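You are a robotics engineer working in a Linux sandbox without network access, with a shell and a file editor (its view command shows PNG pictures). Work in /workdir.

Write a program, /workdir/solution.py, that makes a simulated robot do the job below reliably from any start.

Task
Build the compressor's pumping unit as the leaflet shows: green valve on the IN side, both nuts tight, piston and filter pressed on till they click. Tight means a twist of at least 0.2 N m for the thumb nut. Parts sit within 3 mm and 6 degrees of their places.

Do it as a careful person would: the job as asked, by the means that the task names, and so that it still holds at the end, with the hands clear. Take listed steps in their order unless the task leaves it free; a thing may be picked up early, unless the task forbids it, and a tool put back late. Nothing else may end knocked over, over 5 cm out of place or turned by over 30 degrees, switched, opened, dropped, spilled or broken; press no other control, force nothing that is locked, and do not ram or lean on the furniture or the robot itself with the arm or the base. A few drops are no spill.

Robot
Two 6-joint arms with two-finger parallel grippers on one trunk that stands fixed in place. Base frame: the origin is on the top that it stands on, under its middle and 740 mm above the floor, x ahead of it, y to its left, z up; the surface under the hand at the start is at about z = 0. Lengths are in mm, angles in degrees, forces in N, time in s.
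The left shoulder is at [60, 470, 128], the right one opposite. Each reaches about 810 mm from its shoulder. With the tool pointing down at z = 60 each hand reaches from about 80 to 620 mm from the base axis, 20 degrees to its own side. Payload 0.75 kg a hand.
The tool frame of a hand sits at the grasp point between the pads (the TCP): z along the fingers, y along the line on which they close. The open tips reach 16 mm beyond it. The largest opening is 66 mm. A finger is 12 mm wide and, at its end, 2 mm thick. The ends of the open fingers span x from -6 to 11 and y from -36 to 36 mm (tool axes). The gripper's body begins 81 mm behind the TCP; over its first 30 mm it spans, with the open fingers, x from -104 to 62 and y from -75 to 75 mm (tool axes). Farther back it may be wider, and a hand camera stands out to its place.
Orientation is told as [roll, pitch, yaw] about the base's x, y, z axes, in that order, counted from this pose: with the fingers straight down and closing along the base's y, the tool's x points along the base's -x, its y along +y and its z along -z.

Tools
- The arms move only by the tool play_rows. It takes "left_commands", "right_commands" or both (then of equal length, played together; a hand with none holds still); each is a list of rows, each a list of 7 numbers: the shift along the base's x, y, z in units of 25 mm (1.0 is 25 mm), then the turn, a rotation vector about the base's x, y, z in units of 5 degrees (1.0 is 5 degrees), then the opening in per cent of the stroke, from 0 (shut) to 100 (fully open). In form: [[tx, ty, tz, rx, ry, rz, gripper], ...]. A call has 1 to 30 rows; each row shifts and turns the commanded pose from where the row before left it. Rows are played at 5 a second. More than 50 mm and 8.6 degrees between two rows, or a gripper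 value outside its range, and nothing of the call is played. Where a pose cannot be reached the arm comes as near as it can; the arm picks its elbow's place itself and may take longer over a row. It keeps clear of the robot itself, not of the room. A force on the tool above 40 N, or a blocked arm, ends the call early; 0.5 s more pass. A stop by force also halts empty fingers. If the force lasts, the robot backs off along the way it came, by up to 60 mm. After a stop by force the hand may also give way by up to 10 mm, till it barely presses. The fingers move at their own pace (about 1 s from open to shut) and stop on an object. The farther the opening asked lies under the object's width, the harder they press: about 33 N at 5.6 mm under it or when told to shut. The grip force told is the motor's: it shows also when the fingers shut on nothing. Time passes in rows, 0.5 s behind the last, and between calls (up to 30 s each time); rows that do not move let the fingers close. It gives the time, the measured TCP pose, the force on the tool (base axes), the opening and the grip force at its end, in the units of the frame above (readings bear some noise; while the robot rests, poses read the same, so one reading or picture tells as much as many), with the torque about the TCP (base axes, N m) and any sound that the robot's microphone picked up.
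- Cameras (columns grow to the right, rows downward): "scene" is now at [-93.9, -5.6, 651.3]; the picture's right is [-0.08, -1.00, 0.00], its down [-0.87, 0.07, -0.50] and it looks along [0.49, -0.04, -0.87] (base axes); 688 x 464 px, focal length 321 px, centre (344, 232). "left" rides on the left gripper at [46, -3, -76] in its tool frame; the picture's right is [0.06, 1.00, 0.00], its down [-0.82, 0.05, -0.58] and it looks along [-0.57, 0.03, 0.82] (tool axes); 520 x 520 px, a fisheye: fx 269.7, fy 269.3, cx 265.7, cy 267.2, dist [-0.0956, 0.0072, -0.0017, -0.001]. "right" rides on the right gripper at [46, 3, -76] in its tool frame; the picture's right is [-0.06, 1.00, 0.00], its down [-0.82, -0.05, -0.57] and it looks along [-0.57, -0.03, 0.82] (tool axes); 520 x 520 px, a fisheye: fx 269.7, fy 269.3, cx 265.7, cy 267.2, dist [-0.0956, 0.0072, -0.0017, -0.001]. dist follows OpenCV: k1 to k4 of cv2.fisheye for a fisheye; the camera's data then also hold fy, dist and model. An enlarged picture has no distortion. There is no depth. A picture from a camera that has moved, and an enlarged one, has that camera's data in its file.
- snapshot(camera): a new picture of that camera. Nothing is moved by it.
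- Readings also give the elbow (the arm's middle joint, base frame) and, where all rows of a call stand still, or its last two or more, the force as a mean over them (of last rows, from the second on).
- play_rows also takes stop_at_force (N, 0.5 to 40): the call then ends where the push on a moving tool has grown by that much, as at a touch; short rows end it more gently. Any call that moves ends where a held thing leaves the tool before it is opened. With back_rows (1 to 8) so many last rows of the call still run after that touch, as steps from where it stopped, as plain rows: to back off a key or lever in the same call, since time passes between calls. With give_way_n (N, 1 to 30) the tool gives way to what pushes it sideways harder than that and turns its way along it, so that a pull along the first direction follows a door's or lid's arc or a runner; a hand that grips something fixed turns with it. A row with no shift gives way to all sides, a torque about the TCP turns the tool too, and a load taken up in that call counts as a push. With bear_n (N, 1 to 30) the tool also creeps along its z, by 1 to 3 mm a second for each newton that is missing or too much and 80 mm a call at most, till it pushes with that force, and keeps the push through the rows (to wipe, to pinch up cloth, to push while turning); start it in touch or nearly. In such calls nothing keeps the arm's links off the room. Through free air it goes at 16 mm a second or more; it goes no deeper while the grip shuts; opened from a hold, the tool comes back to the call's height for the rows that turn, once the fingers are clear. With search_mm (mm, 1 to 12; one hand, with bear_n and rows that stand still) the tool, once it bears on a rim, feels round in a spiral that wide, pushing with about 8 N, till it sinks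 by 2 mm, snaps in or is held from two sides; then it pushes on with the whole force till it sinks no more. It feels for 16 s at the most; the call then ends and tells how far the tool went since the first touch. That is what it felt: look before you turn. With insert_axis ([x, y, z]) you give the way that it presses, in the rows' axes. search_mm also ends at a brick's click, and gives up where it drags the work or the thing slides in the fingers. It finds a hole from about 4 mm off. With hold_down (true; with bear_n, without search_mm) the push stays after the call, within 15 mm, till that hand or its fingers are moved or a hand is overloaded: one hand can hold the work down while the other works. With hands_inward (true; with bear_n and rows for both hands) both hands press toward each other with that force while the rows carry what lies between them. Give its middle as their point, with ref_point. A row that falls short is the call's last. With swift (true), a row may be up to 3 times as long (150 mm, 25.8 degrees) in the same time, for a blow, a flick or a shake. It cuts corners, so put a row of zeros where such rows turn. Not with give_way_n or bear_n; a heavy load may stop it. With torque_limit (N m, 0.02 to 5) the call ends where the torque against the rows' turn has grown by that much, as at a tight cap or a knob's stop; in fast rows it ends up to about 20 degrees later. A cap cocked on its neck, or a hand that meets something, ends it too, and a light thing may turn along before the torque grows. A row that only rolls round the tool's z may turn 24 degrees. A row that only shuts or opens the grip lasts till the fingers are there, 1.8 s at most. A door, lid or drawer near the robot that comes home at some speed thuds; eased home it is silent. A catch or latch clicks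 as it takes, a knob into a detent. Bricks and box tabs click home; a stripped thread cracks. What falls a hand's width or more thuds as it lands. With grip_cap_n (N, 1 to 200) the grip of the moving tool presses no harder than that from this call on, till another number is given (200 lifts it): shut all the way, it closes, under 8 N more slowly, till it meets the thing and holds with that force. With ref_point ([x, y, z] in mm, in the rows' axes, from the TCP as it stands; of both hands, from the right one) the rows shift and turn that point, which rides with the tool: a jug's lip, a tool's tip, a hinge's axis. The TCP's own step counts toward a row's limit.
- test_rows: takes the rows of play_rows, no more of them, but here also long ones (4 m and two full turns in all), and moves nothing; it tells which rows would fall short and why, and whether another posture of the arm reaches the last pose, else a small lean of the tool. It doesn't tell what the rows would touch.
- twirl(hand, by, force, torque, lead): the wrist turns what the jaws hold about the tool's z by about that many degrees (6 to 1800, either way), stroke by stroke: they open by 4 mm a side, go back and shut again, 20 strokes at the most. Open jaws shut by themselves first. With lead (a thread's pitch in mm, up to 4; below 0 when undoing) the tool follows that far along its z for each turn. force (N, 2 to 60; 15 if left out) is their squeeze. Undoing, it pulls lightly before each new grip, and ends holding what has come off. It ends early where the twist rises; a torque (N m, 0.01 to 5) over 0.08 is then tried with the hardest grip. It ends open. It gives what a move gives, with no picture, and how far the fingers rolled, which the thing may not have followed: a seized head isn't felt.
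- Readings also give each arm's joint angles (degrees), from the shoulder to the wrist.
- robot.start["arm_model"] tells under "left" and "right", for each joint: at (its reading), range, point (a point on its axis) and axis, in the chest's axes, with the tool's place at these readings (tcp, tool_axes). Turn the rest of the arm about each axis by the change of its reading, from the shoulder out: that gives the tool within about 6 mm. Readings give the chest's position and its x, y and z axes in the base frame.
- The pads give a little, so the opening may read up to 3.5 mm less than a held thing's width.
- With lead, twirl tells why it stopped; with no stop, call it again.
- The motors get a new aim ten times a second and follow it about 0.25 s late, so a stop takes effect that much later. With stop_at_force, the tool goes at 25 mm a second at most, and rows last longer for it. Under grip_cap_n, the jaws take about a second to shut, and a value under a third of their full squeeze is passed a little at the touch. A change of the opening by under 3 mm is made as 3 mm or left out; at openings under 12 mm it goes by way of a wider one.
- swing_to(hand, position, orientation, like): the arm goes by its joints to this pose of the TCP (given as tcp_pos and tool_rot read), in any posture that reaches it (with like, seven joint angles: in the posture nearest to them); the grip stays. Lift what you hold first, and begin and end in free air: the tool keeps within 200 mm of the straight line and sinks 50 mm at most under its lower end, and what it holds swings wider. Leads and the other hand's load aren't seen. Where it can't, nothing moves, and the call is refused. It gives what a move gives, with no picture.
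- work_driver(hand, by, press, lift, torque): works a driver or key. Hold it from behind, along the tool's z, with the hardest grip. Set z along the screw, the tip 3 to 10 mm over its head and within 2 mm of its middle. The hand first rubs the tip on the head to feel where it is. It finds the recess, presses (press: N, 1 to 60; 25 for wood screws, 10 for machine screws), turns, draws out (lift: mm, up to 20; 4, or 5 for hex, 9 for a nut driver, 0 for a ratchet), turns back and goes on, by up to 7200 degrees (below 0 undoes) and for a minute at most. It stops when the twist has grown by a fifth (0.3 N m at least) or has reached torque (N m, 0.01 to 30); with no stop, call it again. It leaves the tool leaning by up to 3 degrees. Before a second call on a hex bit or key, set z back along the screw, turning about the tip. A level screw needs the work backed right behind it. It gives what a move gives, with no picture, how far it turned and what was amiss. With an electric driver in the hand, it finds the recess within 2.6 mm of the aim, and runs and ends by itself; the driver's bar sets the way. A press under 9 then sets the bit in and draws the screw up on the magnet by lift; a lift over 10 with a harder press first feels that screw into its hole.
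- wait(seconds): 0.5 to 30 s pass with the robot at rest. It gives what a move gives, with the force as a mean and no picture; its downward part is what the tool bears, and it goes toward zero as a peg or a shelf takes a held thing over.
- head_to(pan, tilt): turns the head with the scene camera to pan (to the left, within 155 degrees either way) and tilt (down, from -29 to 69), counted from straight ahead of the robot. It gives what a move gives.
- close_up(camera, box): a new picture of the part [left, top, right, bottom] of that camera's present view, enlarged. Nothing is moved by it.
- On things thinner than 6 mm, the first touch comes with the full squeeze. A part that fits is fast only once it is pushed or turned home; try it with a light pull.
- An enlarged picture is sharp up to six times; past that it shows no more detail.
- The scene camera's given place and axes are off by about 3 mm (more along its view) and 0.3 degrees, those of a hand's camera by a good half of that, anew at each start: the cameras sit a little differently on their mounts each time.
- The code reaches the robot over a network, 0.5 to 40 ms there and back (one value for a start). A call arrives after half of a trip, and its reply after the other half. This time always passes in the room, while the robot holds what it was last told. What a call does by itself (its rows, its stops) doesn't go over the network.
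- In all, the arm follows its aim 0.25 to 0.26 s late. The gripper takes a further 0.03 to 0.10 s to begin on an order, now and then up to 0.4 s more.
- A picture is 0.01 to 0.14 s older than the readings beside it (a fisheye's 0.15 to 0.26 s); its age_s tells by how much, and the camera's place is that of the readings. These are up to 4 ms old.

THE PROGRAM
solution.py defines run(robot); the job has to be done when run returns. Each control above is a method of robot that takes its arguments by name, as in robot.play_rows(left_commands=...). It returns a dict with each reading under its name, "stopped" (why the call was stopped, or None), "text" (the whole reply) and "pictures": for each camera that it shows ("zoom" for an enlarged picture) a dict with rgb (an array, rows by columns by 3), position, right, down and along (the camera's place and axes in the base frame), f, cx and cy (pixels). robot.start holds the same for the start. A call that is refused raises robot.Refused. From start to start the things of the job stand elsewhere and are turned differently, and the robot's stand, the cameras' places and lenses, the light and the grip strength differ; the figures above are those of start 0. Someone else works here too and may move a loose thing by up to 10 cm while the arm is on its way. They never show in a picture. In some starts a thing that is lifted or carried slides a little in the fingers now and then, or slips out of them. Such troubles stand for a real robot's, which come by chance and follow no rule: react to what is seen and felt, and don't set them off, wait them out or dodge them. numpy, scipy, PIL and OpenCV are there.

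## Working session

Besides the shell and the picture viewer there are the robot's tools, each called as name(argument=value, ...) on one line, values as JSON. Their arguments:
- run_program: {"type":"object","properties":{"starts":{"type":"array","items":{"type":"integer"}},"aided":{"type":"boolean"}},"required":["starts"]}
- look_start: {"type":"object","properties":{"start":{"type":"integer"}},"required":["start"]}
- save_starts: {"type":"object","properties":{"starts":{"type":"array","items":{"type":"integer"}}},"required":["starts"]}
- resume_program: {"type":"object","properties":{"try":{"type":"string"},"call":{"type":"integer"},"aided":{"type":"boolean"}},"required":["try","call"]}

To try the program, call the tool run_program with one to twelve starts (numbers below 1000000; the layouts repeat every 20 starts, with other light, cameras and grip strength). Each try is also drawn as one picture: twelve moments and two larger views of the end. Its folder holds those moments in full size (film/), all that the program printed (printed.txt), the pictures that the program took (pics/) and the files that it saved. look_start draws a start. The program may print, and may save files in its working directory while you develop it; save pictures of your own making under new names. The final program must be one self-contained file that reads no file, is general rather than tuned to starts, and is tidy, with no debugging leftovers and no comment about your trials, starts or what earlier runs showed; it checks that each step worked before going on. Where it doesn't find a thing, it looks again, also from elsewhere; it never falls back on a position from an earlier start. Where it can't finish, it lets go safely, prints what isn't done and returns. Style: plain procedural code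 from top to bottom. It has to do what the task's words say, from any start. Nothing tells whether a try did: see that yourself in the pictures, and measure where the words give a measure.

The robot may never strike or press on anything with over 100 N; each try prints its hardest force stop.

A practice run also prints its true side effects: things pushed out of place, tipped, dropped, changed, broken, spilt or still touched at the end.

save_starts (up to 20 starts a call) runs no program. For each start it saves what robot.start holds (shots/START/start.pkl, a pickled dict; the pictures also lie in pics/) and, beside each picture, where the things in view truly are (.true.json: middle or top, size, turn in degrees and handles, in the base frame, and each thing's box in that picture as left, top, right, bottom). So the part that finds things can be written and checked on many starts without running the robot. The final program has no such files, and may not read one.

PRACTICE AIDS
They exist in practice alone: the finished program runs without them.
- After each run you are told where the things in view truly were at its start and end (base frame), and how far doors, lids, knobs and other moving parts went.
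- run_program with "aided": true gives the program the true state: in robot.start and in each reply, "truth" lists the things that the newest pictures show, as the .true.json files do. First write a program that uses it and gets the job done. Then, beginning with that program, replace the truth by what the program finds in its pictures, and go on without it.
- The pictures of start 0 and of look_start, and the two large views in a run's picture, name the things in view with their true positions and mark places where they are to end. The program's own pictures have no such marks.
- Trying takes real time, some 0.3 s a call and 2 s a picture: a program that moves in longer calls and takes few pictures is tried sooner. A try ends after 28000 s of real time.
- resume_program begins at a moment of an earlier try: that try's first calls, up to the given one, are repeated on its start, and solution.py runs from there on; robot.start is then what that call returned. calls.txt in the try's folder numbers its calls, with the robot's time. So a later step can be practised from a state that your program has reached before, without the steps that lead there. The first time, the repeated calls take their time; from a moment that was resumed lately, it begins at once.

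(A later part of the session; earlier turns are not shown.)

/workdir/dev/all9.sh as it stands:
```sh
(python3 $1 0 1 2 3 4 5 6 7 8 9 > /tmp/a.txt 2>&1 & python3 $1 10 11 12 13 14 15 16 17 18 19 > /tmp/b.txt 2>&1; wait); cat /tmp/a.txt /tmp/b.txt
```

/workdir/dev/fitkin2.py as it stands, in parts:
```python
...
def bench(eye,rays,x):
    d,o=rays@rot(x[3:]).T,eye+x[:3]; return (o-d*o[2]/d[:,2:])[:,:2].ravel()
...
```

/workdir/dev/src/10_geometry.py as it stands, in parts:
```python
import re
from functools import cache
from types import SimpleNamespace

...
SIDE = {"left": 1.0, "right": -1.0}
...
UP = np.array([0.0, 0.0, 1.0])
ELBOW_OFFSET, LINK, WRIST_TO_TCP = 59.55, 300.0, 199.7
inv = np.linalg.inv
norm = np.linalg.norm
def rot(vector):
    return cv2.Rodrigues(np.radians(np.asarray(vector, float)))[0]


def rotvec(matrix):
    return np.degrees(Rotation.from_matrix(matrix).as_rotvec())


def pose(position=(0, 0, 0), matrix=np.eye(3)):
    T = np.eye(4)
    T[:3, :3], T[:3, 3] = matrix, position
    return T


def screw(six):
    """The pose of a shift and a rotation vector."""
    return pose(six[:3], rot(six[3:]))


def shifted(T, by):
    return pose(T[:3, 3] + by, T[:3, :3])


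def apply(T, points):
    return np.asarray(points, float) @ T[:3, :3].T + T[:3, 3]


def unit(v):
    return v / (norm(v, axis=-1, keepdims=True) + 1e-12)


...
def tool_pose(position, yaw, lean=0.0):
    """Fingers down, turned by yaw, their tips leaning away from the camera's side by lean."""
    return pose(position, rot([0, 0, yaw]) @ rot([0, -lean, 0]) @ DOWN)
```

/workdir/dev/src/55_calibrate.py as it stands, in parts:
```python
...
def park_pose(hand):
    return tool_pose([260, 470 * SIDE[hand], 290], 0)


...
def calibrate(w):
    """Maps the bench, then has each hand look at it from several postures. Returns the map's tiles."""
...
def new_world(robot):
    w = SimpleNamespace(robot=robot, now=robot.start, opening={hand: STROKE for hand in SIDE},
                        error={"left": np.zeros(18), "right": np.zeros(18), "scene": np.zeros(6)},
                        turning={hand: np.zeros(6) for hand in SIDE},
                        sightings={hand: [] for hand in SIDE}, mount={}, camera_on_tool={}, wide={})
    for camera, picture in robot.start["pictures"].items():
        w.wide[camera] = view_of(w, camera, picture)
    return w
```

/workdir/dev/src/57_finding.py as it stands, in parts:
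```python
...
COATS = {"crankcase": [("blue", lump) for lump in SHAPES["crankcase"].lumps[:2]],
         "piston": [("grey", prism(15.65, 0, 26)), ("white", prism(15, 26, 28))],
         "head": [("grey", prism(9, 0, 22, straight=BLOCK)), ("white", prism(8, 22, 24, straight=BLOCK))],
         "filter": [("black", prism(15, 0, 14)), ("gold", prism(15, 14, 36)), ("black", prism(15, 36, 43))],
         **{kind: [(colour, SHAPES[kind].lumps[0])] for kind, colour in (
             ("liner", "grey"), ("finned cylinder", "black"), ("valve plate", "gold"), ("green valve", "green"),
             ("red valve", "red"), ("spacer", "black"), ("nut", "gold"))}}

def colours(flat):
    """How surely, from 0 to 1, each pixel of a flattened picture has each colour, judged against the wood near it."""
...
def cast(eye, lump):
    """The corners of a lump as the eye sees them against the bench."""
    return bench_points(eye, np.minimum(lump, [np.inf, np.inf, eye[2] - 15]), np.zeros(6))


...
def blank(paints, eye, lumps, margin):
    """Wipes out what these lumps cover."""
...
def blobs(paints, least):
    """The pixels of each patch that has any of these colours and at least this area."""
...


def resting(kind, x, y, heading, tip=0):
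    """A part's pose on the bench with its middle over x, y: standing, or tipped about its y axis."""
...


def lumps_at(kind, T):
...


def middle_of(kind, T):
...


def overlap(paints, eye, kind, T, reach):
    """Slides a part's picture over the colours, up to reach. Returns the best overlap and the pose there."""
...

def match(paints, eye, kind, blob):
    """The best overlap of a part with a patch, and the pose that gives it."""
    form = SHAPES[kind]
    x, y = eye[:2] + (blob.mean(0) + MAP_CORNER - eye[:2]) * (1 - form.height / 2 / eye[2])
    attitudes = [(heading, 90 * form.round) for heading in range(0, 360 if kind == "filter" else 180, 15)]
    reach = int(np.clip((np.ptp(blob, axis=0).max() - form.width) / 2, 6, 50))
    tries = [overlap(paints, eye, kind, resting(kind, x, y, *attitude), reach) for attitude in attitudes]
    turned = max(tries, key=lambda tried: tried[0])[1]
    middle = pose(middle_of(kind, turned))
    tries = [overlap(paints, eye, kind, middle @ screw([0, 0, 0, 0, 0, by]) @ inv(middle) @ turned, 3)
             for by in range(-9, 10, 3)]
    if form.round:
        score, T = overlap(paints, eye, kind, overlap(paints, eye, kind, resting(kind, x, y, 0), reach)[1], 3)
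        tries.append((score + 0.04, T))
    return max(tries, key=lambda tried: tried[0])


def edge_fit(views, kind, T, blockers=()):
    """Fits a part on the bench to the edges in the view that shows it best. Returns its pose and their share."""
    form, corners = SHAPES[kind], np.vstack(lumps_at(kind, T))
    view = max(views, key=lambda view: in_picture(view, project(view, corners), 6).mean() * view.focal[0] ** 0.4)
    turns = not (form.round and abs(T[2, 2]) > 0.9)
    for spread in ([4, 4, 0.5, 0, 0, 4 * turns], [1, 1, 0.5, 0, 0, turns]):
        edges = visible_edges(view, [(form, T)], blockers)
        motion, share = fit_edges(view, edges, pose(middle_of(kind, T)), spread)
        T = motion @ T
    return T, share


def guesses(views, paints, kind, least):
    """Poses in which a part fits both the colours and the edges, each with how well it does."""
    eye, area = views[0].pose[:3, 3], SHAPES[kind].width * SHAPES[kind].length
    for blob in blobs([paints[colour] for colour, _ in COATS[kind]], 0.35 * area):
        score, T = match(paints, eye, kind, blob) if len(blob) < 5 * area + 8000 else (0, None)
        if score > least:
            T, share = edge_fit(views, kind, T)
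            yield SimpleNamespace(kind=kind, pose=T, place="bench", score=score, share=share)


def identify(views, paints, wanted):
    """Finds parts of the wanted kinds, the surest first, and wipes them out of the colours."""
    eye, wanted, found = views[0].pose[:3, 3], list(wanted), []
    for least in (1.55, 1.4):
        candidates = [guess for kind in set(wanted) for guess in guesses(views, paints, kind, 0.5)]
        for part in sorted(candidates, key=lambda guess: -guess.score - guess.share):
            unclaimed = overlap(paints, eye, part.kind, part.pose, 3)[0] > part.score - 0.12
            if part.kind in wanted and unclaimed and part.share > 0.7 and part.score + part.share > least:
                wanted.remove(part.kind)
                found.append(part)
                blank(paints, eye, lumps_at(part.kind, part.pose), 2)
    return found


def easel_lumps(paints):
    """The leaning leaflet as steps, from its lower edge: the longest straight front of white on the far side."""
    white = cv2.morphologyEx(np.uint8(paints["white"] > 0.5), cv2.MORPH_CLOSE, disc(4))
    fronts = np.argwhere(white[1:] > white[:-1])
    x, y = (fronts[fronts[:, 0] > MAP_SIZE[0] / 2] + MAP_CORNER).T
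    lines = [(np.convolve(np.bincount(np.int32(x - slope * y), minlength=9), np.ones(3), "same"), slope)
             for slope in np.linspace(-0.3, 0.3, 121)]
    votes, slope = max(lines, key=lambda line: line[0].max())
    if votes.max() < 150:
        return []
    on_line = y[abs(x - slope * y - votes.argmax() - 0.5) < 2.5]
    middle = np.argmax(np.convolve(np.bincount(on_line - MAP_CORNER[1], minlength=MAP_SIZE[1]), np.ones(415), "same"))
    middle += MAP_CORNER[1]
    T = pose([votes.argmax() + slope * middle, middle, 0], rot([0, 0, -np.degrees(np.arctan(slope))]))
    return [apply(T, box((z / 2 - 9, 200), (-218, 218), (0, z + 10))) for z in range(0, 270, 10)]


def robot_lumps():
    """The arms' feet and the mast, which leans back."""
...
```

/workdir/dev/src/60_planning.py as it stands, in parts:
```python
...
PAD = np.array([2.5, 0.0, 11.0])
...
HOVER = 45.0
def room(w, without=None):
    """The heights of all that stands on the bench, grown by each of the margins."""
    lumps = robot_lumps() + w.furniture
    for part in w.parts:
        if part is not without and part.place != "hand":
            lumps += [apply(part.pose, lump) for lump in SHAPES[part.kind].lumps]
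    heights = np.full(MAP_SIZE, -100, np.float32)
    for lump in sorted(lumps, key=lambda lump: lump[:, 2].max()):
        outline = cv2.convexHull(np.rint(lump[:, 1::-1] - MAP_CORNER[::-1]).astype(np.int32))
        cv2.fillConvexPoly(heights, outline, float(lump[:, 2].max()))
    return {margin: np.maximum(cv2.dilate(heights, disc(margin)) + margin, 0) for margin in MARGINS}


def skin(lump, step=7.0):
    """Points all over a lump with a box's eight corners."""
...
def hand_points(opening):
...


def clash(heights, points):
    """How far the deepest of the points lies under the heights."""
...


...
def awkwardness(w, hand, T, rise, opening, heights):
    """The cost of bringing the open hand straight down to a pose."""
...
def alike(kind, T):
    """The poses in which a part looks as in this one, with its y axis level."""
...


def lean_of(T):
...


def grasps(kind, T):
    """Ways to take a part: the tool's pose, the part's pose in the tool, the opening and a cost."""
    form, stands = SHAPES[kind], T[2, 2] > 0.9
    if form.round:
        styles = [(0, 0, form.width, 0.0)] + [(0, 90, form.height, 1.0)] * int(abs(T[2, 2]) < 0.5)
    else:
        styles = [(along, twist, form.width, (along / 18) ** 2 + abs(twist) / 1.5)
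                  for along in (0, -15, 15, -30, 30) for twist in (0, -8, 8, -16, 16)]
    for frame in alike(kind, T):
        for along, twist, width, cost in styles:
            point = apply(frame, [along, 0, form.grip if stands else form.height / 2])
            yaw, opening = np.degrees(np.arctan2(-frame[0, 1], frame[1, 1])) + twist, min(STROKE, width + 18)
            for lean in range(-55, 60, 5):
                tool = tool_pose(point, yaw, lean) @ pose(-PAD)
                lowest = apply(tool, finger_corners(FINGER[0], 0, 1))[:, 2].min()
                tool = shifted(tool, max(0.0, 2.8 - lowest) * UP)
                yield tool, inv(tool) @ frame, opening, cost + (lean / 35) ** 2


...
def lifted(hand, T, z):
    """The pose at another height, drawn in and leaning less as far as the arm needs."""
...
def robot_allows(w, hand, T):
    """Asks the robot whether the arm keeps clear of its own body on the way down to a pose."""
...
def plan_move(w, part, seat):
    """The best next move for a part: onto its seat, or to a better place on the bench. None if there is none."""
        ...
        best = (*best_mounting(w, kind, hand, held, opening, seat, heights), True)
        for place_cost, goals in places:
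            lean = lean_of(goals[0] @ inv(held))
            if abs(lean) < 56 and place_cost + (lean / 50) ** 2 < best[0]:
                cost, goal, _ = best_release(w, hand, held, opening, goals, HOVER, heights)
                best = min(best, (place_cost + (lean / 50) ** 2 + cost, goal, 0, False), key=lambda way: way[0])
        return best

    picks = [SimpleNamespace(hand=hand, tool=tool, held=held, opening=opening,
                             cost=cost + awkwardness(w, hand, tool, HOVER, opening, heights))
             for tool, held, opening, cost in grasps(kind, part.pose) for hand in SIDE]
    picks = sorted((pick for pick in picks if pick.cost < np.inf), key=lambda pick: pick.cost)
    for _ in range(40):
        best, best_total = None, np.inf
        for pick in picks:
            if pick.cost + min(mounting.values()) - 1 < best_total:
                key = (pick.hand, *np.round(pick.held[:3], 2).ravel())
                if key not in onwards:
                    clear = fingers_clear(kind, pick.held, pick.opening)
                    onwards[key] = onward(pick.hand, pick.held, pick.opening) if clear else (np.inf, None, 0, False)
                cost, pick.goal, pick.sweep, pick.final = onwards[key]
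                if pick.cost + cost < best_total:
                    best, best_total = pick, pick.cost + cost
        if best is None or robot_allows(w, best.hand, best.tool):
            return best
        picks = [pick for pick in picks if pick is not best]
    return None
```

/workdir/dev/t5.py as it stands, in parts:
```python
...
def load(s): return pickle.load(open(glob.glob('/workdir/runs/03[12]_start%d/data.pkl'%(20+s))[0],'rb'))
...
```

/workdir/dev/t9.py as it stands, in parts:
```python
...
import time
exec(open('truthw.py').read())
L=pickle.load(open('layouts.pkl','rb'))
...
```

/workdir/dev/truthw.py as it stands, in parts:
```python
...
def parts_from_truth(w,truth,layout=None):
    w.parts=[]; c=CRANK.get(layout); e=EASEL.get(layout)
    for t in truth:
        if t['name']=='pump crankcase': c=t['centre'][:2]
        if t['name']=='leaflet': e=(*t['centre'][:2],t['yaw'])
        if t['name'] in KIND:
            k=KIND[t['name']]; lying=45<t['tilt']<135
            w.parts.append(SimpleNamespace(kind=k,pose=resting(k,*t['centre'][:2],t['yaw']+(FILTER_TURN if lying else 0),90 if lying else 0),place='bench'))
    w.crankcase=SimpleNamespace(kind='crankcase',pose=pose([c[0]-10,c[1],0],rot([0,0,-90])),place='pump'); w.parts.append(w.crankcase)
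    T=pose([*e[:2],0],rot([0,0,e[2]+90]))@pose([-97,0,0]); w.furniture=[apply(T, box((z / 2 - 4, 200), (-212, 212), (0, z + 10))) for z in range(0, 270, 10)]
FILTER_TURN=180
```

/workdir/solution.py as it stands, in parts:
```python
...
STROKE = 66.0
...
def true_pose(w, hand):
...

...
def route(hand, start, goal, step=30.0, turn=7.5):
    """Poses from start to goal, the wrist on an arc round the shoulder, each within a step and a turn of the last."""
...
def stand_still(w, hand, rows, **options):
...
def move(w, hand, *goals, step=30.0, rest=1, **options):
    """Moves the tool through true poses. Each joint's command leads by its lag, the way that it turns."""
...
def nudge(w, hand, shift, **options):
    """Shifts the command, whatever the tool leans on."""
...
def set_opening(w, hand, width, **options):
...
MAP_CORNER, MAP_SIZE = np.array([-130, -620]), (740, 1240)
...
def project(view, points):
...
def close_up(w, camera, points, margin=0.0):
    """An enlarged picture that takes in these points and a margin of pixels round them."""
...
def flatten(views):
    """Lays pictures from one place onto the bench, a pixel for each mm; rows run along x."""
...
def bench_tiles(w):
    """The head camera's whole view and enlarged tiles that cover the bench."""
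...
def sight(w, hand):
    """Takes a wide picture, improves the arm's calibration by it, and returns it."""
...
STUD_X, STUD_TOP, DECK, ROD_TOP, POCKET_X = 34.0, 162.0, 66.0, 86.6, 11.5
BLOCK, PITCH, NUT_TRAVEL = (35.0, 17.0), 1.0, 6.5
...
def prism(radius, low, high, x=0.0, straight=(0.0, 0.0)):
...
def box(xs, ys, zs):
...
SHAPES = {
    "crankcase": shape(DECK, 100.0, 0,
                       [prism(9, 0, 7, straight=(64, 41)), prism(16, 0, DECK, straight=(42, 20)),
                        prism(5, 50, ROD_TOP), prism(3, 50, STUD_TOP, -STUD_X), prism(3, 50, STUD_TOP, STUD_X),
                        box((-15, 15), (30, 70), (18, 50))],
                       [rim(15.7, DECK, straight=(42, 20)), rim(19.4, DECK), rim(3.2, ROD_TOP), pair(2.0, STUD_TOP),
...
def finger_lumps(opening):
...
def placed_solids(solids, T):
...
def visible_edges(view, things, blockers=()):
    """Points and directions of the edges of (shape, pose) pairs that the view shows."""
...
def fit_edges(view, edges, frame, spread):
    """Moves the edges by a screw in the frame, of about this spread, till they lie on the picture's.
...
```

```bash
cd /workdir/dev; python3 - <<'E'
p='src/57_finding.py'; s=open(p).read()
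s=s.replace('''("valve plate", "gold"), ("green valve", "green"),
             ("red valve", "red"), ("spacer", "black"), ("nut", "gold"))}}''','''("valve plate", "gold"), ("spacer", "black"),
             ("nut", "gold"))},
         **{colour + " valve": [(colour, prism(8, 0, 19.5)), ("white", prism(5.2, 19.5, 20))]
            for colour in ("green", "red")}}''')
a=s.index("def match("); b=s.index("def edge_fit")
s=s[:a]+'''def match(paints, eye, kind, blob, tip):
    """The best overlap of a standing or tipped part with a patch, and the pose that gives it."""
    form = SHAPES[kind]
    x, y = eye[:2] + (blob.mean(0) + MAP_CORNER - eye[:2]) * (1 - form.height / 2 / eye[2])
    reach = int(np.clip((np.ptp(blob, axis=0).max() - form.width) / 2, 6, 50))
    turns = tip or not form.round
    _, T = max((overlap(paints, eye, kind, resting(kind, x, y, heading, tip), reach)
                for heading in (range(0, 360 if tip else 180, 15) if turns else [0])), key=lambda tried: tried[0])
    middle = pose(middle_of(kind, T))
    return max((overlap(paints, eye, kind, middle @ screw([0, 0, 0, 0, 0, by]) @ inv(middle) @ T, 3)
                for by in (range(-9, 10, 3) if turns else [0])), key=lambda tried: tried[0])


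'''+s[b:]
a=s.index("def guesses("); b=s.index("def easel_lumps")
s=s[:a]+'''def guesses(views, paints, kind, least):
    """Poses in which a part fits both the colours and the edges, each with how well it does."""
    eye, area = views[0].pose[:3, 3], SHAPES[kind].width * SHAPES[kind].length
    for blob in blobs([paints[colour] for colour, _ in COATS[kind]], 0.35 * area):
        for tip in (0, 90)[:1 + SHAPES[kind].round] if len(blob) < 5 * area + 8000 else ():
            score, T = match(paints, eye, kind, blob, tip)
            if score > least:
                T, share = edge_fit(views, kind, T)
                yield SimpleNamespace(kind=kind, pose=T, place="bench", score=score, share=share,
                                      merit=score + share - 0.1 * (tip and kind != "filter"))


def identify(views, paints, wanted, refuted=()):
    """Finds parts of the wanted kinds, the surest first, and wipes them out of the colours.

    A guess counts for less where a closer look has refuted the like."""
    eye, wanted, found = views[0].pose[:3, 3], list(wanted), []
    for least in (1.55, 1.35):
        candidates = [guess for kind in set(wanted) for guess in guesses(views, paints, kind, 0.5)]
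        for guess in candidates:
            guess.merit -= 0.2 * sum(kind == guess.kind and norm((T - guess.pose)[:3, 2:] * [20, 1]) < 10
                                     for kind, T in refuted)
        for part in sorted(candidates, key=lambda guess: -guess.merit):
            unclaimed = overlap(paints, eye, part.kind, part.pose, 3)[0] > part.score - 0.12
            if part.kind in wanted and unclaimed and part.share > 0.7 and part.merit > least:
                wanted.remove(part.kind)
                found.append(part)
                blank(paints, eye, lumps_at(part.kind, part.pose), 2)
    return found


'''+s[b:]
open(p,'w').write(s)

p='src/60_planning.py'; s=open(p).read()
s=s.replace('''    lumps = robot_lumps() + w.furniture
''','''    lumps = robot_lumps() + w.easel
''').replace("lumps += [apply(part.pose, lump) for lump in SHAPES[part.kind].lumps]","lumps += lumps_at(part.kind, part.pose)")
s=s.replace('''    return {margin: np.maximum(cv2.dilate''','''    heights[w.clutter] = np.maximum(heights[w.clutter], 90)
    return {margin: np.maximum(cv2.dilate''')
s=s.replace('''            yaw, opening = np.degrees(np.arctan2(-frame[0, 1], frame[1, 1])) + twist, min(STROKE, width + 18)
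''','''            yaw, opening = np.degrees(np.arctan2(-frame[0, 1], frame[1, 1])) + twist, min(STROKE, width + 18)
            squared = pose(point) @ screw([0, 0, 0, 0, 0, 0 if form.round else twist]) @ pose(-point) @ frame
''').replace("yield tool, inv(tool) @ frame, opening,","yield tool, inv(tool) @ squared, opening,")
s=s.replace('''"""Ways to take a part: the tool's pose, the part's pose in the tool, the opening and a cost."""''','''"""Ways to take a part: the tool's pose, the part's pose in the tool, the opening and a cost.

    A block that is taken a little askew squares itself between the fingers."""''')
open(p,'w').write(s)
p='truthw.py'; s=open(p).read(); s=s.replace("w.furniture=","w.clutter=np.zeros(MAP_SIZE,bool); w.easel=w.furniture="); open(p,'w').write(s)
E
cat > src/70_handling.py <<'E'
# ---------------------------------------------------------------- moving about


class Setback(Exception):
    """A step did not go as planned."""


def must(reply):
    if reply["stopped"]:
        raise Setback(reply["stopped"])
    return reply


def travel(w, hand, goal, load=None):
    """Lifts the hand, carries it over all that stands in the way, and lowers it onto the goal."""
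    heights, start = room(w)[11.0], true_pose(w, hand)
    points = hand_points(round(w.now[hand + "_opening"]))
    if load:
        form = SHAPES[load.kind]
        bounds = box(*np.outer([form.length, form.width], [-0.5, 0.5]), (0, form.height))
        points = np.vstack([points, apply(load.held, skin(bounds))])
    for z in np.arange(max(start[2, 3], goal[2, 3]), 420, 15):
        first, last = lifted(hand, start, z), lifted(hand, goal, z)
        if all(clash(heights, apply(T, points)) < -12 for T in [first, *route(hand, first, last, 15)]):
            break
    for _ in range(3):
        now = true_pose(w, hand)[2, 3]
        if now < z - 8:
            must(move(w, hand, lifted(hand, start, (now + z) / 2), shifted(first, 5 * UP), step=25))
    must(move(w, hand, last, step=40))
    must(move(w, hand, lifted(hand, goal, (goal[2, 3] + z) / 2), goal, step=20, rest=2))


def park(w, *hands):
    for hand in hands:
        if norm(miss_of(w, hand, park_pose(hand))) > 30:
            travel(w, hand, park_pose(hand))


def make_way_for(w, hand):
    park(w, *(other for other in SIDE if other != hand))


def miss_of(w, hand, goal):
    return true_pose(w, hand)[:3, 3] - goal[:3, 3]


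def settle(w, hand, goal, within):
    """Comes down to a pose in free air. The joints stick at small steps, so each try starts from above."""
    must(move(w, hand, shifted(goal, 9 * UP), step=10))
    trail = [miss_of(w, hand, goal)]  #D
    for tries in range(6):
        must(move(w, hand, shifted(goal, 8 * UP), goal, step=5))
        miss, goal = miss_of(w, hand, goal), pose(goal[:3, 3], true_pose(w, hand)[:3, :3])
        trail.append(miss)  #D
        if norm(miss * [1, 1, 0.5]) < within * (1 + tries / 8):
            break
    log('  settle', *trail)  #D
    if norm(miss) > 5:
        raise Setback("the hand cannot get to its place")


def sink(w, hand, depth):
    """Goes straight down by so much, or till something holds the tool up."""
    stage, owed = 9.0, 0.0
    trail = []  #D
    while depth > 0.7 and owed < 9:
        before, stage = true_pose(w, hand)[2, 3], min(stage, depth + 2)
        must(nudge(w, hand, -stage * UP, step=5))
        gain = before - true_pose(w, hand)[2, 3]
        depth, owed = depth - gain, stage - gain + owed * (gain < 2.5)
        trail.append('%.0f>%.1f' % (stage, gain))  #D
        stage = 5.0 if owed > 3 else 16.0
    log('  sink', *trail, 'left %.1f' % depth, w.now[hand + '_ft_force'])  #D


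# ---------------------------------------------------------------- looking for the parts


def solids_of(parts):
    return [planes for part in parts for planes in placed_solids(SHAPES[part.kind].solids, part.pose)]


def others(w, *skipped):
    return [part for part in w.parts if all(part is not other for other in skipped)]


def move_pump(w, motion):
    for part in w.parts:
        if part.place == "pump":
            part.pose = motion @ part.pose


def read_labels(w, paints, eye):
    """Finds the green IN and the red OUT label, which tell the crankcase's front and its inlet's side."""
    patch = np.mgrid[24:47, -46:-37, 7:8].reshape(3, -1).T

    def share(colour, T, side):
        cells = np.rint(cast(eye, apply(T, patch * [side, 1, 1])) - MAP_CORNER).astype(int)
        return paints[colour][tuple(np.clip(cells, 0, np.subtract(MAP_SIZE, 1)).T)].mean()

    score, T, side = max(((share("green", T, side) + share("red", T, -side), T, side)
                          for T in alike("crankcase", w.crankcase.pose) for side in (-1, 1)), key=lambda way: way[0])
    log('  labels', round(score, 2), side)  #D
    if score > 0.5:
        w.crankcase.pose, w.inlet_side = T, side


def find_pump(w, views, paints):
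    """Finds the crankcase, and carries along what is mounted on it."""
    found = max(guesses(views, paints, "crankcase", 0.35), key=lambda guess: guess.merit, default=None)
    if found is None:
        return False
    if w.crankcase is None:
        w.crankcase, found.place = found, "pump"
        w.parts.append(found)
    T = max(alike("crankcase", found.pose), key=lambda T: T[:3, 0] @ w.crankcase.pose[:3, 0])
    move_pump(w, T @ inv(w.crankcase.pose))
    w.pump_spread = [2.5, 2.5, 1, 0, 0, 1]
    return True


def missing_kinds(w):
    kinds = [step.kind for step in w.steps]
    for part in others(w, w.crankcase):
        kinds.remove(part.kind)
    return kinds


def take_stock(w, views, with_pump):
    """Adds what these views of the bench show to the known parts. Returns the colours that are left over."""
    eye, paints = views[0].pose[:3, 3], colours(flatten(views))
    if views[0].hand:
        blank(paints, eye, [apply(views[0].tool, lump) for lump in finger_lumps(views[0].opening)], 4)
    else:
        w.easel = easel_lumps(paints)
    blank(paints, eye, robot_lumps() + w.easel, 2)
    w.pump_seen = w.pump_seen or find_pump(w, views, paints)
    if w.pump_seen and not w.inlet_side:
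        read_labels(w, paints, eye)
    blank(paints, eye, [lump for part in w.parts for lump in lumps_at(part.kind, part.pose)], 3)
    w.parts += identify(views, paints, missing_kinds(w), w.refuted)
    return paints


def look_down_on(w, x, y):
    """Brings a hand's camera over a spot. Returns a wide and an enlarged view, or nothing where no hand reaches."""
    heights = room(w)
    ways = [(awkwardness(w, hand, T, 0, STROKE, heights) + (lean / 30) ** 2, hand, T) for hand in SIDE
            for yaw in range(0, 360, 30) for lean in (-20, 0, 20) for T in [tool_pose([x, y, 230], yaw, lean)]]
    for cost, hand, T in sorted(ways, key=lambda way: way[0])[:8]:
        if cost < np.inf and robot_allows(w, hand, T):
            make_way_for(w, hand)
            w.opening[hand] = STROKE
            travel(w, hand, T)
            return [sight(w, hand), close_up(w, hand, box((x - 90, x + 90), (y - 90, y + 90), [0]))]
    return []


def survey(w, tiles):
    """Finds the pump and every loose part anew: with the head's camera, and what is hidden from it with the hands'."""
    w.parts, w.pump_seen = [part for part in w.parts if part.place == "pump"], False
    paints, eye = take_stock(w, tiles, True), tiles[0].pose[:3, 3]
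    middle = w.crankcase.pose[:2, 3] if w.crankcase else np.array([250.0, 0.0])
    behind = unit(middle - eye[:2])
    spots = [middle + 110 * behind + [0, aside] for aside in (0, 70, -70)] + sorted(
        np.mgrid[130:401:135, -450:451:180].reshape(2, -1).T, key=lambda spot: norm(spot - middle))
    for spot in spots:
        if missing_kinds(w) or not (w.pump_seen and w.inlet_side):
            log('  look for', missing_kinds(w), spot)  #D
            views = look_down_on(w, *spot)
            if views:
                take_stock(w, views, False)
    blank(paints, eye, robot_lumps() + [lump for part in w.parts for lump in lumps_at(part.kind, part.pose)], 30)
    w.clutter = np.zeros(MAP_SIZE, bool)
    for blob in blobs(list(paints.values()), 400):
        w.clutter[tuple(blob.T)] = True
    log('survey', *['%s%s%s' % (p.kind[:3], p.pose[:2, 3].round().astype(int), 'L' * int(p.pose[2, 2] < .9)) for p in w.parts if p.place == 'bench' or p is w.crankcase], 'missing', missing_kinds(w))  #D


def locate(w, hand, part):
    """Measures a part on the bench with the hand's camera. Returns the motion of its pose."""
    view = close_up(w, hand, np.vstack(lumps_at(part.kind, part.pose)), 16)
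    T, share = edge_fit([view], part.kind, part.pose, solids_of(others(w, part)))
    keep(view, visible_edges(view, [(SHAPES[part.kind], T)])); log('  locate', part.kind, (T - part.pose)[:3, 3], round(share, 2))  #D
    if share < 0.6:
        w.refuted.append((part.kind, part.pose))
        raise Setback("the %s is not where it was" % part.kind)
    return T @ inv(part.pose)


def check_hold(w, hand, part):
    """Measures how the part sits in the fingers."""
    form = SHAPES[part.kind]
    view = close_up(w, hand, np.vstack(lumps_at(part.kind, true_pose(w, hand) @ part.held)), 20)
    fits, yaws = [], not form.round
    for slide in (1.0, 3.0):
        held = part.held
        for spread in ([2 * slide, 0.6, 2 * slide, 1, 4 * slide, 2 * yaws], [0.7, 0.3, 0.7, 0.5, 1, yaws]):
            edges = visible_edges(view, [(form, view.tool @ held)])
            motion, share = fit_edges(view, edges, view.tool @ pose(PAD), spread)
            held = inv(view.tool) @ motion @ view.tool @ held
        fits.append((share - 0.02 * slide, held))
        if share > 0.85:
            break
    share, held = max(fits, key=lambda fit: fit[0])
    keep(view, visible_edges(view, [(form, view.tool @ held)])); log('  hold', (held - part.held)[:3, 3], rotvec(held[:3, :3] @ part.held[:3, :3].T), [round(f[0], 2) for f in fits], w.now[hand + '_opening'])  #D
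    if share < 0.5:
        raise Setback("the %s is not held as it should be" % part.kind)
    part.held, part.pose = held, view.tool @ held


def locate_pump(w, hand):
    """Measures the pump as it stands with the hand's camera."""
    view = close_up(w, hand, apply(w.crankcase.pose, box((-50, 50), (-30, 30), (DECK, STUD_TOP))))
    edges = visible_edges(view, [(SHAPES["crankcase"], w.crankcase.pose)], solids_of(others(w, w.crankcase)))
    motion, share = fit_edges(view, edges, w.crankcase.pose @ pose([0, 0, 110]), w.pump_spread)
    keep(view, edges, motion); log('  pump', (motion @ w.crankcase.pose @ pose([0, 0, 110]) - w.crankcase.pose @ pose([0, 0, 110]))[:3, 3], rotvec(motion[:3, :3]), round(share, 2), len(edges))  #D
    if share < 0.55:
        raise Setback("the pump is not where it was")
    move_pump(w, motion)
    w.pump_spread = [1.2, 1.2, 0.5, 0, 0, 0.4]


def seat_of(w, step):
    return w.crankcase.pose @ pose([step.x * w.inlet_side, 0, step.z])


def gap_under(w, hand, step):
    """How far over its seat the hand's camera sees a mounted part; None where it doesn't see it there."""
    form, T = SHAPES[step.kind], seat_of(w, step) @ pose([0, 0, step.rest / 2])
    view = close_up(w, hand, np.vstack(lumps_at(step.kind, T)), 12)
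    edges = visible_edges(view, [(form, T)], solids_of(others(w, step.part)))
    motion, share = fit_edges(view, edges, T, [1.2, 1.2, 2 + step.rest / 2, 0, 0, 0.5 * (not form.round)])
    keep(view, edges, motion); log('  seated', (motion @ T - seat_of(w, step))[:3, 3], round(share, 2), len(edges))  #D
    return (motion @ T)[2, 3] - step.z if share > 0.5 else None


# ---------------------------------------------------------------- handling the parts


def holds(w, hand, width):
    return abs(w.now[hand + "_opening"] - width + 1.5) < 3.5


def pick_up(w, part, plan):
    hand = plan.hand
    make_way_for(w, hand)
    w.opening[hand] = plan.opening
    travel(w, hand, shifted(plan.tool, HOVER * UP))
    sight(w, hand)
    motion = locate(w, hand, part)
    part.pose, grasp = motion @ part.pose, motion @ plan.tool
    settle(w, hand, grasp, 1.6)
    set_opening(w, hand, 0)
    slip = inv(true_pose(w, hand)) @ grasp
    log('  gripped', w.now[hand + '_opening'], w.now[hand + '_grip_force'], miss_of(w, hand, grasp))  #D
    if not holds(w, hand, plan.width):
        raise Setback("the fingers have missed the " + part.kind)
    part.held = pose(slip[:3, 3] * [1, 0, 1], rot(rotvec(slip[:3, :3]) * [0, 1, 0])) @ plan.held
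    part.place, part.plan, part.home = "hand", plan, grasp @ plan.held
    must(move(w, hand, shifted(grasp, HOVER * UP), step=10, rest=2))


def set_down(w, part, place):
    """Puts the held part down on the bench."""
    hand = part.plan.hand
    travel(w, hand, shifted(place @ inv(part.held), HOVER * UP), part)
    with suppress(Setback):
        check_hold(w, hand, part)
    goal = place @ inv(part.held)
    settle(w, hand, shifted(goal, 4 * UP), 3)
    sink(w, hand, miss_of(w, hand, goal)[2])
    part.pose, part.place = shifted(place, miss_of(w, hand, goal) * [1, 1, 0]), "bench"
    set_opening(w, hand, part.plan.opening)
    must(move(w, hand, shifted(goal, HOVER * UP), step=10))


def put_on(w, part, step):
    """Brings the held part down onto its seat, and keeps hold of it."""
    hand, seat = part.plan.hand, inv(w.crankcase.pose) @ part.plan.goal
    rise = (STUD_TOP + 20 - step.z) * UP
    travel(w, hand, shifted(part.plan.goal @ inv(part.held), rise), part)
    for _ in range(4):
        sight(w, hand)
        check_hold(w, hand, part)
        locate_pump(w, hand)
        goal = w.crankcase.pose @ seat @ inv(part.held)
        settle(w, hand, shifted(goal, (step.entry - step.z + 4) * UP), 1.0)
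        sink(w, hand, miss_of(w, hand, goal)[2])
        off = (true_pose(w, hand) @ part.held)[:3, 3] - seat_of(w, step)[:3, 3]
        log('  foot at', off)  #D
        if off[2] < step.rest + (1.5 if step.kind == "nut" else 3) and norm(off[:2]) < (2 if step.kind == "nut" else 4):
            part.pose, part.place, step.part = w.crankcase.pose @ seat, "pump", part
            return
        must(move(w, hand, shifted(goal, rise), step=10, rest=2))
    raise Setback("the %s does not go on" % part.kind)


def press_home(w, hand, forces):
    """Presses down harder and harder till there is a click."""
    for force in forces:
        reply = stand_still(w, hand, 7, bear_n=force, insert_axis=[0, 0, -1])
        log('  press', force, true_pose(w, hand)[:3, 3], w.now[hand + '_ft_force'])  #D
        if reply.get("heard"):
            return True
    return False


def swing(w, hand, T, axis, first, last, pace=22.0, **options):
    """Takes the tool round an upright axis, from one angle past the pose T to another, sinking as the thread does."""
    radius = norm((T[:3, 3] - WRIST_TO_TCP * T[:3, 2] - axis)[:2])
    count = int(np.ceil(abs(last - first) / min(pace, 570 / radius)))
    goals = [pose(axis) @ screw([0, 0, PITCH * angle / 360, 0, 0, angle]) @ pose(-axis) @ T
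             for angle in np.linspace(first, last, count + 1)[1:]]
    return move(w, hand, *goals, swift=True, **options)


def stroke(w, step, angle, pace, torque):
    """Turns the held nut on by an angle, then takes a new grip. Returns whether it resisted with this torque."""
    nut, hand, start = step.part, step.part.plan.hand, true_pose(w, step.part.plan.hand)
    axis = nut.pose[:3, 3]
    reply = swing(w, hand, start, axis, 0, -angle, pace, torque_limit=torque)
    angle = (-rotvec(true_pose(w, hand)[:3, :3] @ start[:3, :3].T)[2] + 20) % 360 - 20
    step.turned += angle
    log('  stroke', round(angle), round(step.turned), torque, np.array(w.now[hand + "_ft_torque"]) * 10, (inv(true_pose(w, hand)) @ np.r_[axis[:2], 160, 1])[:3], w.now[hand + '_opening'], w.now[hand + '_ft_force'])  #D
    if "torque" not in (reply["stopped"] or "torque"):
        raise Setback(reply["stopped"])
    must(set_opening(w, hand, 37))
    must(swing(w, hand, nut_grip(step), axis, -max(angle, 5), 0))
    grip_nut(w, hand)
    return bool(reply["stopped"])


def nut_grip(step):
    """The tool's pose at the start of a stroke."""
    rise = max(NUT_TRAVEL - PITCH * step.turned / 360, 0) - 1.5
    return shifted(step.part.pose, rise * UP) @ inv(step.part.plan.held)


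def grip_nut(w, hand):
    set_opening(w, hand, 17)
    if not holds(w, hand, SHAPES["nut"].width):
        raise Setback("the nut is not between the fingers")


def screw_down(w, step):
    """Runs the held nut down its stud, then tightens it slowly till it has twice withstood the twist asked for."""
    for _ in range(4):
        while not stroke(w, step, step.part.plan.sweep, 22.0, 0.15):
            if step.turned > 3600:
                return False
        firm = 0
        for torque in (0.25, 0.25, 0.21, 0.21):
            firm += stroke(w, step, 30, 2.5, torque)
            if firm == 2:
                return True
    return False


def withdraw(w, hand, step):
    """Lets go of a mounted part and lifts the hand off the pump."""
    set_opening(w, hand, step.part.plan.opening - 8)
    must(nudge(w, hand, (STUD_TOP + 25 - step.z) * UP, step=15, rest=2))


E
cat > src/80_job.py <<'E'
# ---------------------------------------------------------------- the job

# The leaflet's steps: the part, its seat toward the IN side and its height, the height at which it first
# meets the pump, and how far over its seat it rests before it is pressed or screwed home.
LEAFLET = [("piston", 0, 72, ROD_TOP, 1), ("liner", 0, 62, 100, 0), ("finned cylinder", 0, DECK, STUD_TOP, 0),
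           ("valve plate", 0, 112, STUD_TOP, 0), ("green valve", POCKET_X, 116, 122, 0),
           ("red valve", -POCKET_X, 116, 122, 0), ("head", 0, 122, STUD_TOP, 0),
           ("spacer", STUD_X, 146, STUD_TOP, 0), ("spacer", -STUD_X, 146, STUD_TOP, 0),
           ("nut", STUD_X, 154, STUD_TOP, NUT_TRAVEL), ("nut", -STUD_X, 154, STUD_TOP, NUT_TRAVEL),
           ("filter", 0, 146, 158, 1)]


def fetch(w, step):
    """Picks up a part for the step, by way of better places on the bench where needed."""
    for _ in range(6):
        plans = [(plan, part) for part in w.parts if part.kind == step.kind and part.place == "bench"
                 for plan in [plan_move(w, part, seat_of(w, step))] if plan]
        if not plans:
            raise Setback("there is no %s that a hand can get at" % step.kind)
        plan, part = min(plans, key=lambda way: way[0].total)
        log(step.kind, plan.hand, 'leans %.0f/%.0f' % (lean_of(plan.tool), lean_of(plan.goal @ inv(plan.held))), 'cost %.1f/%.1f' % (plan.cost, plan.total), plan.final or plan.goal[:3, 3], plan.sweep or '', 't', w.now['clock'], 'call', _N[0])  #D
        pick_up(w, part, plan)
        if plan.final:
            return part
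        set_down(w, part, plan.goal)
    raise Setback("the %s cannot be brought to the pump" % step.kind)


def mount(w, step):
    """Fetches a part, puts it on, makes it fast, and checks that it sits."""
    part = fetch(w, step)
    hand = part.plan.hand
    put_on(w, part, step)
    if step.kind == "nut":
        step.fast = screw_down(w, step)
    elif step.rest:
        step.fast = press_home(w, hand, (13, 17, 20, 23))
    withdraw(w, hand, step)
    gap_under(w, hand, step)


def recover(w):
    """Puts back what a hand still holds, clears the hands, and looks at everything again."""
    for part in w.parts:
        if part.place == "hand" and holds(w, part.plan.hand, part.plan.width):
            set_down(w, part, part.home)
    w.parts = [part for part in w.parts if part.place != "hand"]
    for hand in SIDE:
        if norm(miss_of(w, hand, park_pose(hand))) > 30:
            set_opening(w, hand, max(w.now[hand + "_opening"] + 10, 36))
    park(w, *SIDE)
    survey(w, bench_tiles(w))


def run(robot):
    w = new_world(robot)
    w.steps = [SimpleNamespace(kind=kind, x=x, z=z, entry=entry, rest=rest, part=None, fast=not rest, turned=0.0)
               for kind, x, z, entry, rest in LEAFLET]
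    survey(w, calibrate(w))
    checkpoint(w, 'cal')  #D
    work(w)


def work(w):
    for step in w.steps:
        for _ in range(5):
            if step.part:
                break
            try:
                mount(w, step)
                checkpoint(w, str(w.steps.index(step)))  #D
            except Setback as trouble:
                print("Trouble with the %s: %s" % (step.kind, str(trouble)[:80]))
                recover(w)
        if not (step.part and step.fast):
            break
    park(w, *SIDE)
    print("Not done:", [step.kind for step in w.steps if not (step.part and step.fast)])
E
python3 - <<'E'
p='src/10_geometry.py'; s=open(p).read(); s=s.replace("import re\n","import re\nfrom contextlib import suppress\n"); open(p,'w').write(s)
p='src/55_calibrate.py'; s=open(p).read()
s=s.replace("mount={}, camera_on_tool={}, wide={})","mount={}, camera_on_tool={}, wide={},\n                        parts=[], crankcase=None, inlet_side=0, easel=[], clutter=np.zeros(MAP_SIZE, bool), refuted=[])")
open(p,'w').write(s)
p='src/60_planning.py'; s=open(p).read()
s=s.replace('''                if pick.cost + cost < best_total:
                    best, best_total = pick, pick.cost + cost''','''                pick.total = pick.cost + cost
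                if pick.total < best_total:
                    best, best_total = pick, pick.total''')
s=s.replace("held=held, opening=opening,\n","held=held, opening=opening,\n                             width=SHAPES[kind].height if abs(held[1, 2]) > 0.9 else SHAPES[kind].width,\n")
open(p,'w').write(s)
p='src/70_handling.py'; s=open(p).read()
s=s.replace("def take_stock(w, views, with_pump)","def take_stock(w, views)").replace("take_stock(w, tiles, True)","take_stock(w, tiles)").replace("take_stock(w, views, False)","take_stock(w, views)")
open(p,'w').write(s)
E
cat > harness.py <<'E'
import pickle,os,time,traceback
np.set_printoptions(precision=1,suppress=True,linewidth=200)
_K=[0]; _W=[None]; _LOG=[]
def _out(text):
    if not _LOG: _LOG.append(open('log.txt','w'))
    _LOG[0].write(text); _LOG[0].flush()
def log(*a): _out(' '.join(str(x) for x in a).replace('np.float64','').replace('np.float32','')+'\n')
_print=print
def print(*a): _print(*a); log('##',*a)
def keep(view,edges,motion=np.eye(4)):
    im=np.ascontiguousarray((255*(view.rgb/255.)**.65).astype(np.uint8))
    if len(edges):
        for p in project(view,apply(motion,edges[:,:3])): cv2.circle(im,(int(p[0]*16),int(p[1]*16)),14,(255,0,255),-1,cv2.LINE_AA,4)
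    cv2.putText(im,str(_K[0]),(5,25),0,.9,(255,255,255),2)
    cv2.imwrite('fit%03d.jpg'%_K[0],im[...,::-1]); _out('[%d]'%_K[0]); _K[0]+=1
_call=call; _N=[0]
def call(w,name,**a):
    _N[0]+=1; _W[0]=w
    r=_call(w,name,**a)
    extra={k:v for k,v in r.items() if v and k not in _STD and 'joints allow' not in k and 'mean force' not in k} if name!='test_rows' else {}
    if extra: log("  >>",_N[0],name,"; ".join(str(v)[:110] if k in ("stopped","heard") else k[:40]+":"+str(v)[:110] for k,v in extra.items() if not k.startswith("stopped in")))
    return r
_STD={'text','clock','chest position','chest axes','head pan, tilt','pictures','arm_model','truth'}|{h+k for h in SIDE for k in ('_tcp_pos','_tool_rot','_ft_force','_ft_torque','_opening','_grip_force','_joint angles','_elbow',"_mean force","_mean torque")}
def checkpoint(w,tag):
    r=w.robot; w.robot=None; now=w.now; w.now={k:v for k,v in now.items() if k!='pictures'}
    for ss in w.sightings.values():
        for s in ss: s.view.rgb=None; s.view.__dict__.pop('smooth',None); s.view.__dict__.pop('level',None)
    for v in w.wide.values():
        if v.rgb is None: v.rgb=np.zeros((520,520,3),np.uint8)
    g=w.grain
    if tag!='cal': w.grain=None
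    pickle.dump((w,_N[0]),open('cp_%s.pkl'%tag,'wb')); w.robot=r; w.now=now; w.grain=g
    log('== checkpoint',tag,'call',_N[0],'t',now['clock'])
def restore(robot,path):
    w,n=pickle.load(open(path,'rb')); w.robot=robot; _N[0]=n
    if w.grain is None: w.grain=pickle.load(open(glob.glob('/workdir/runs/*_start%s/cp_cal.pkl'%path.split('_start')[1].split('/')[0])[-1],'rb'))[0].grain
    if 'left_tcp_pos' in robot.start: w.now=robot.start
    return w
import glob
E
cat > build.sh <<'E'
#!/bin/bash
cd /workdir; cat dev/src/[1-8]*.py dev/harness.py ${1:+dev/$1} > solution.py; python3 -m py_compile solution.py
E
./build.sh; bash all9.sh t9.py | grep -v '^[0-9]* E'
```

```text
1 spa:MISS484 E [  2 -10   0   2] 8s
```

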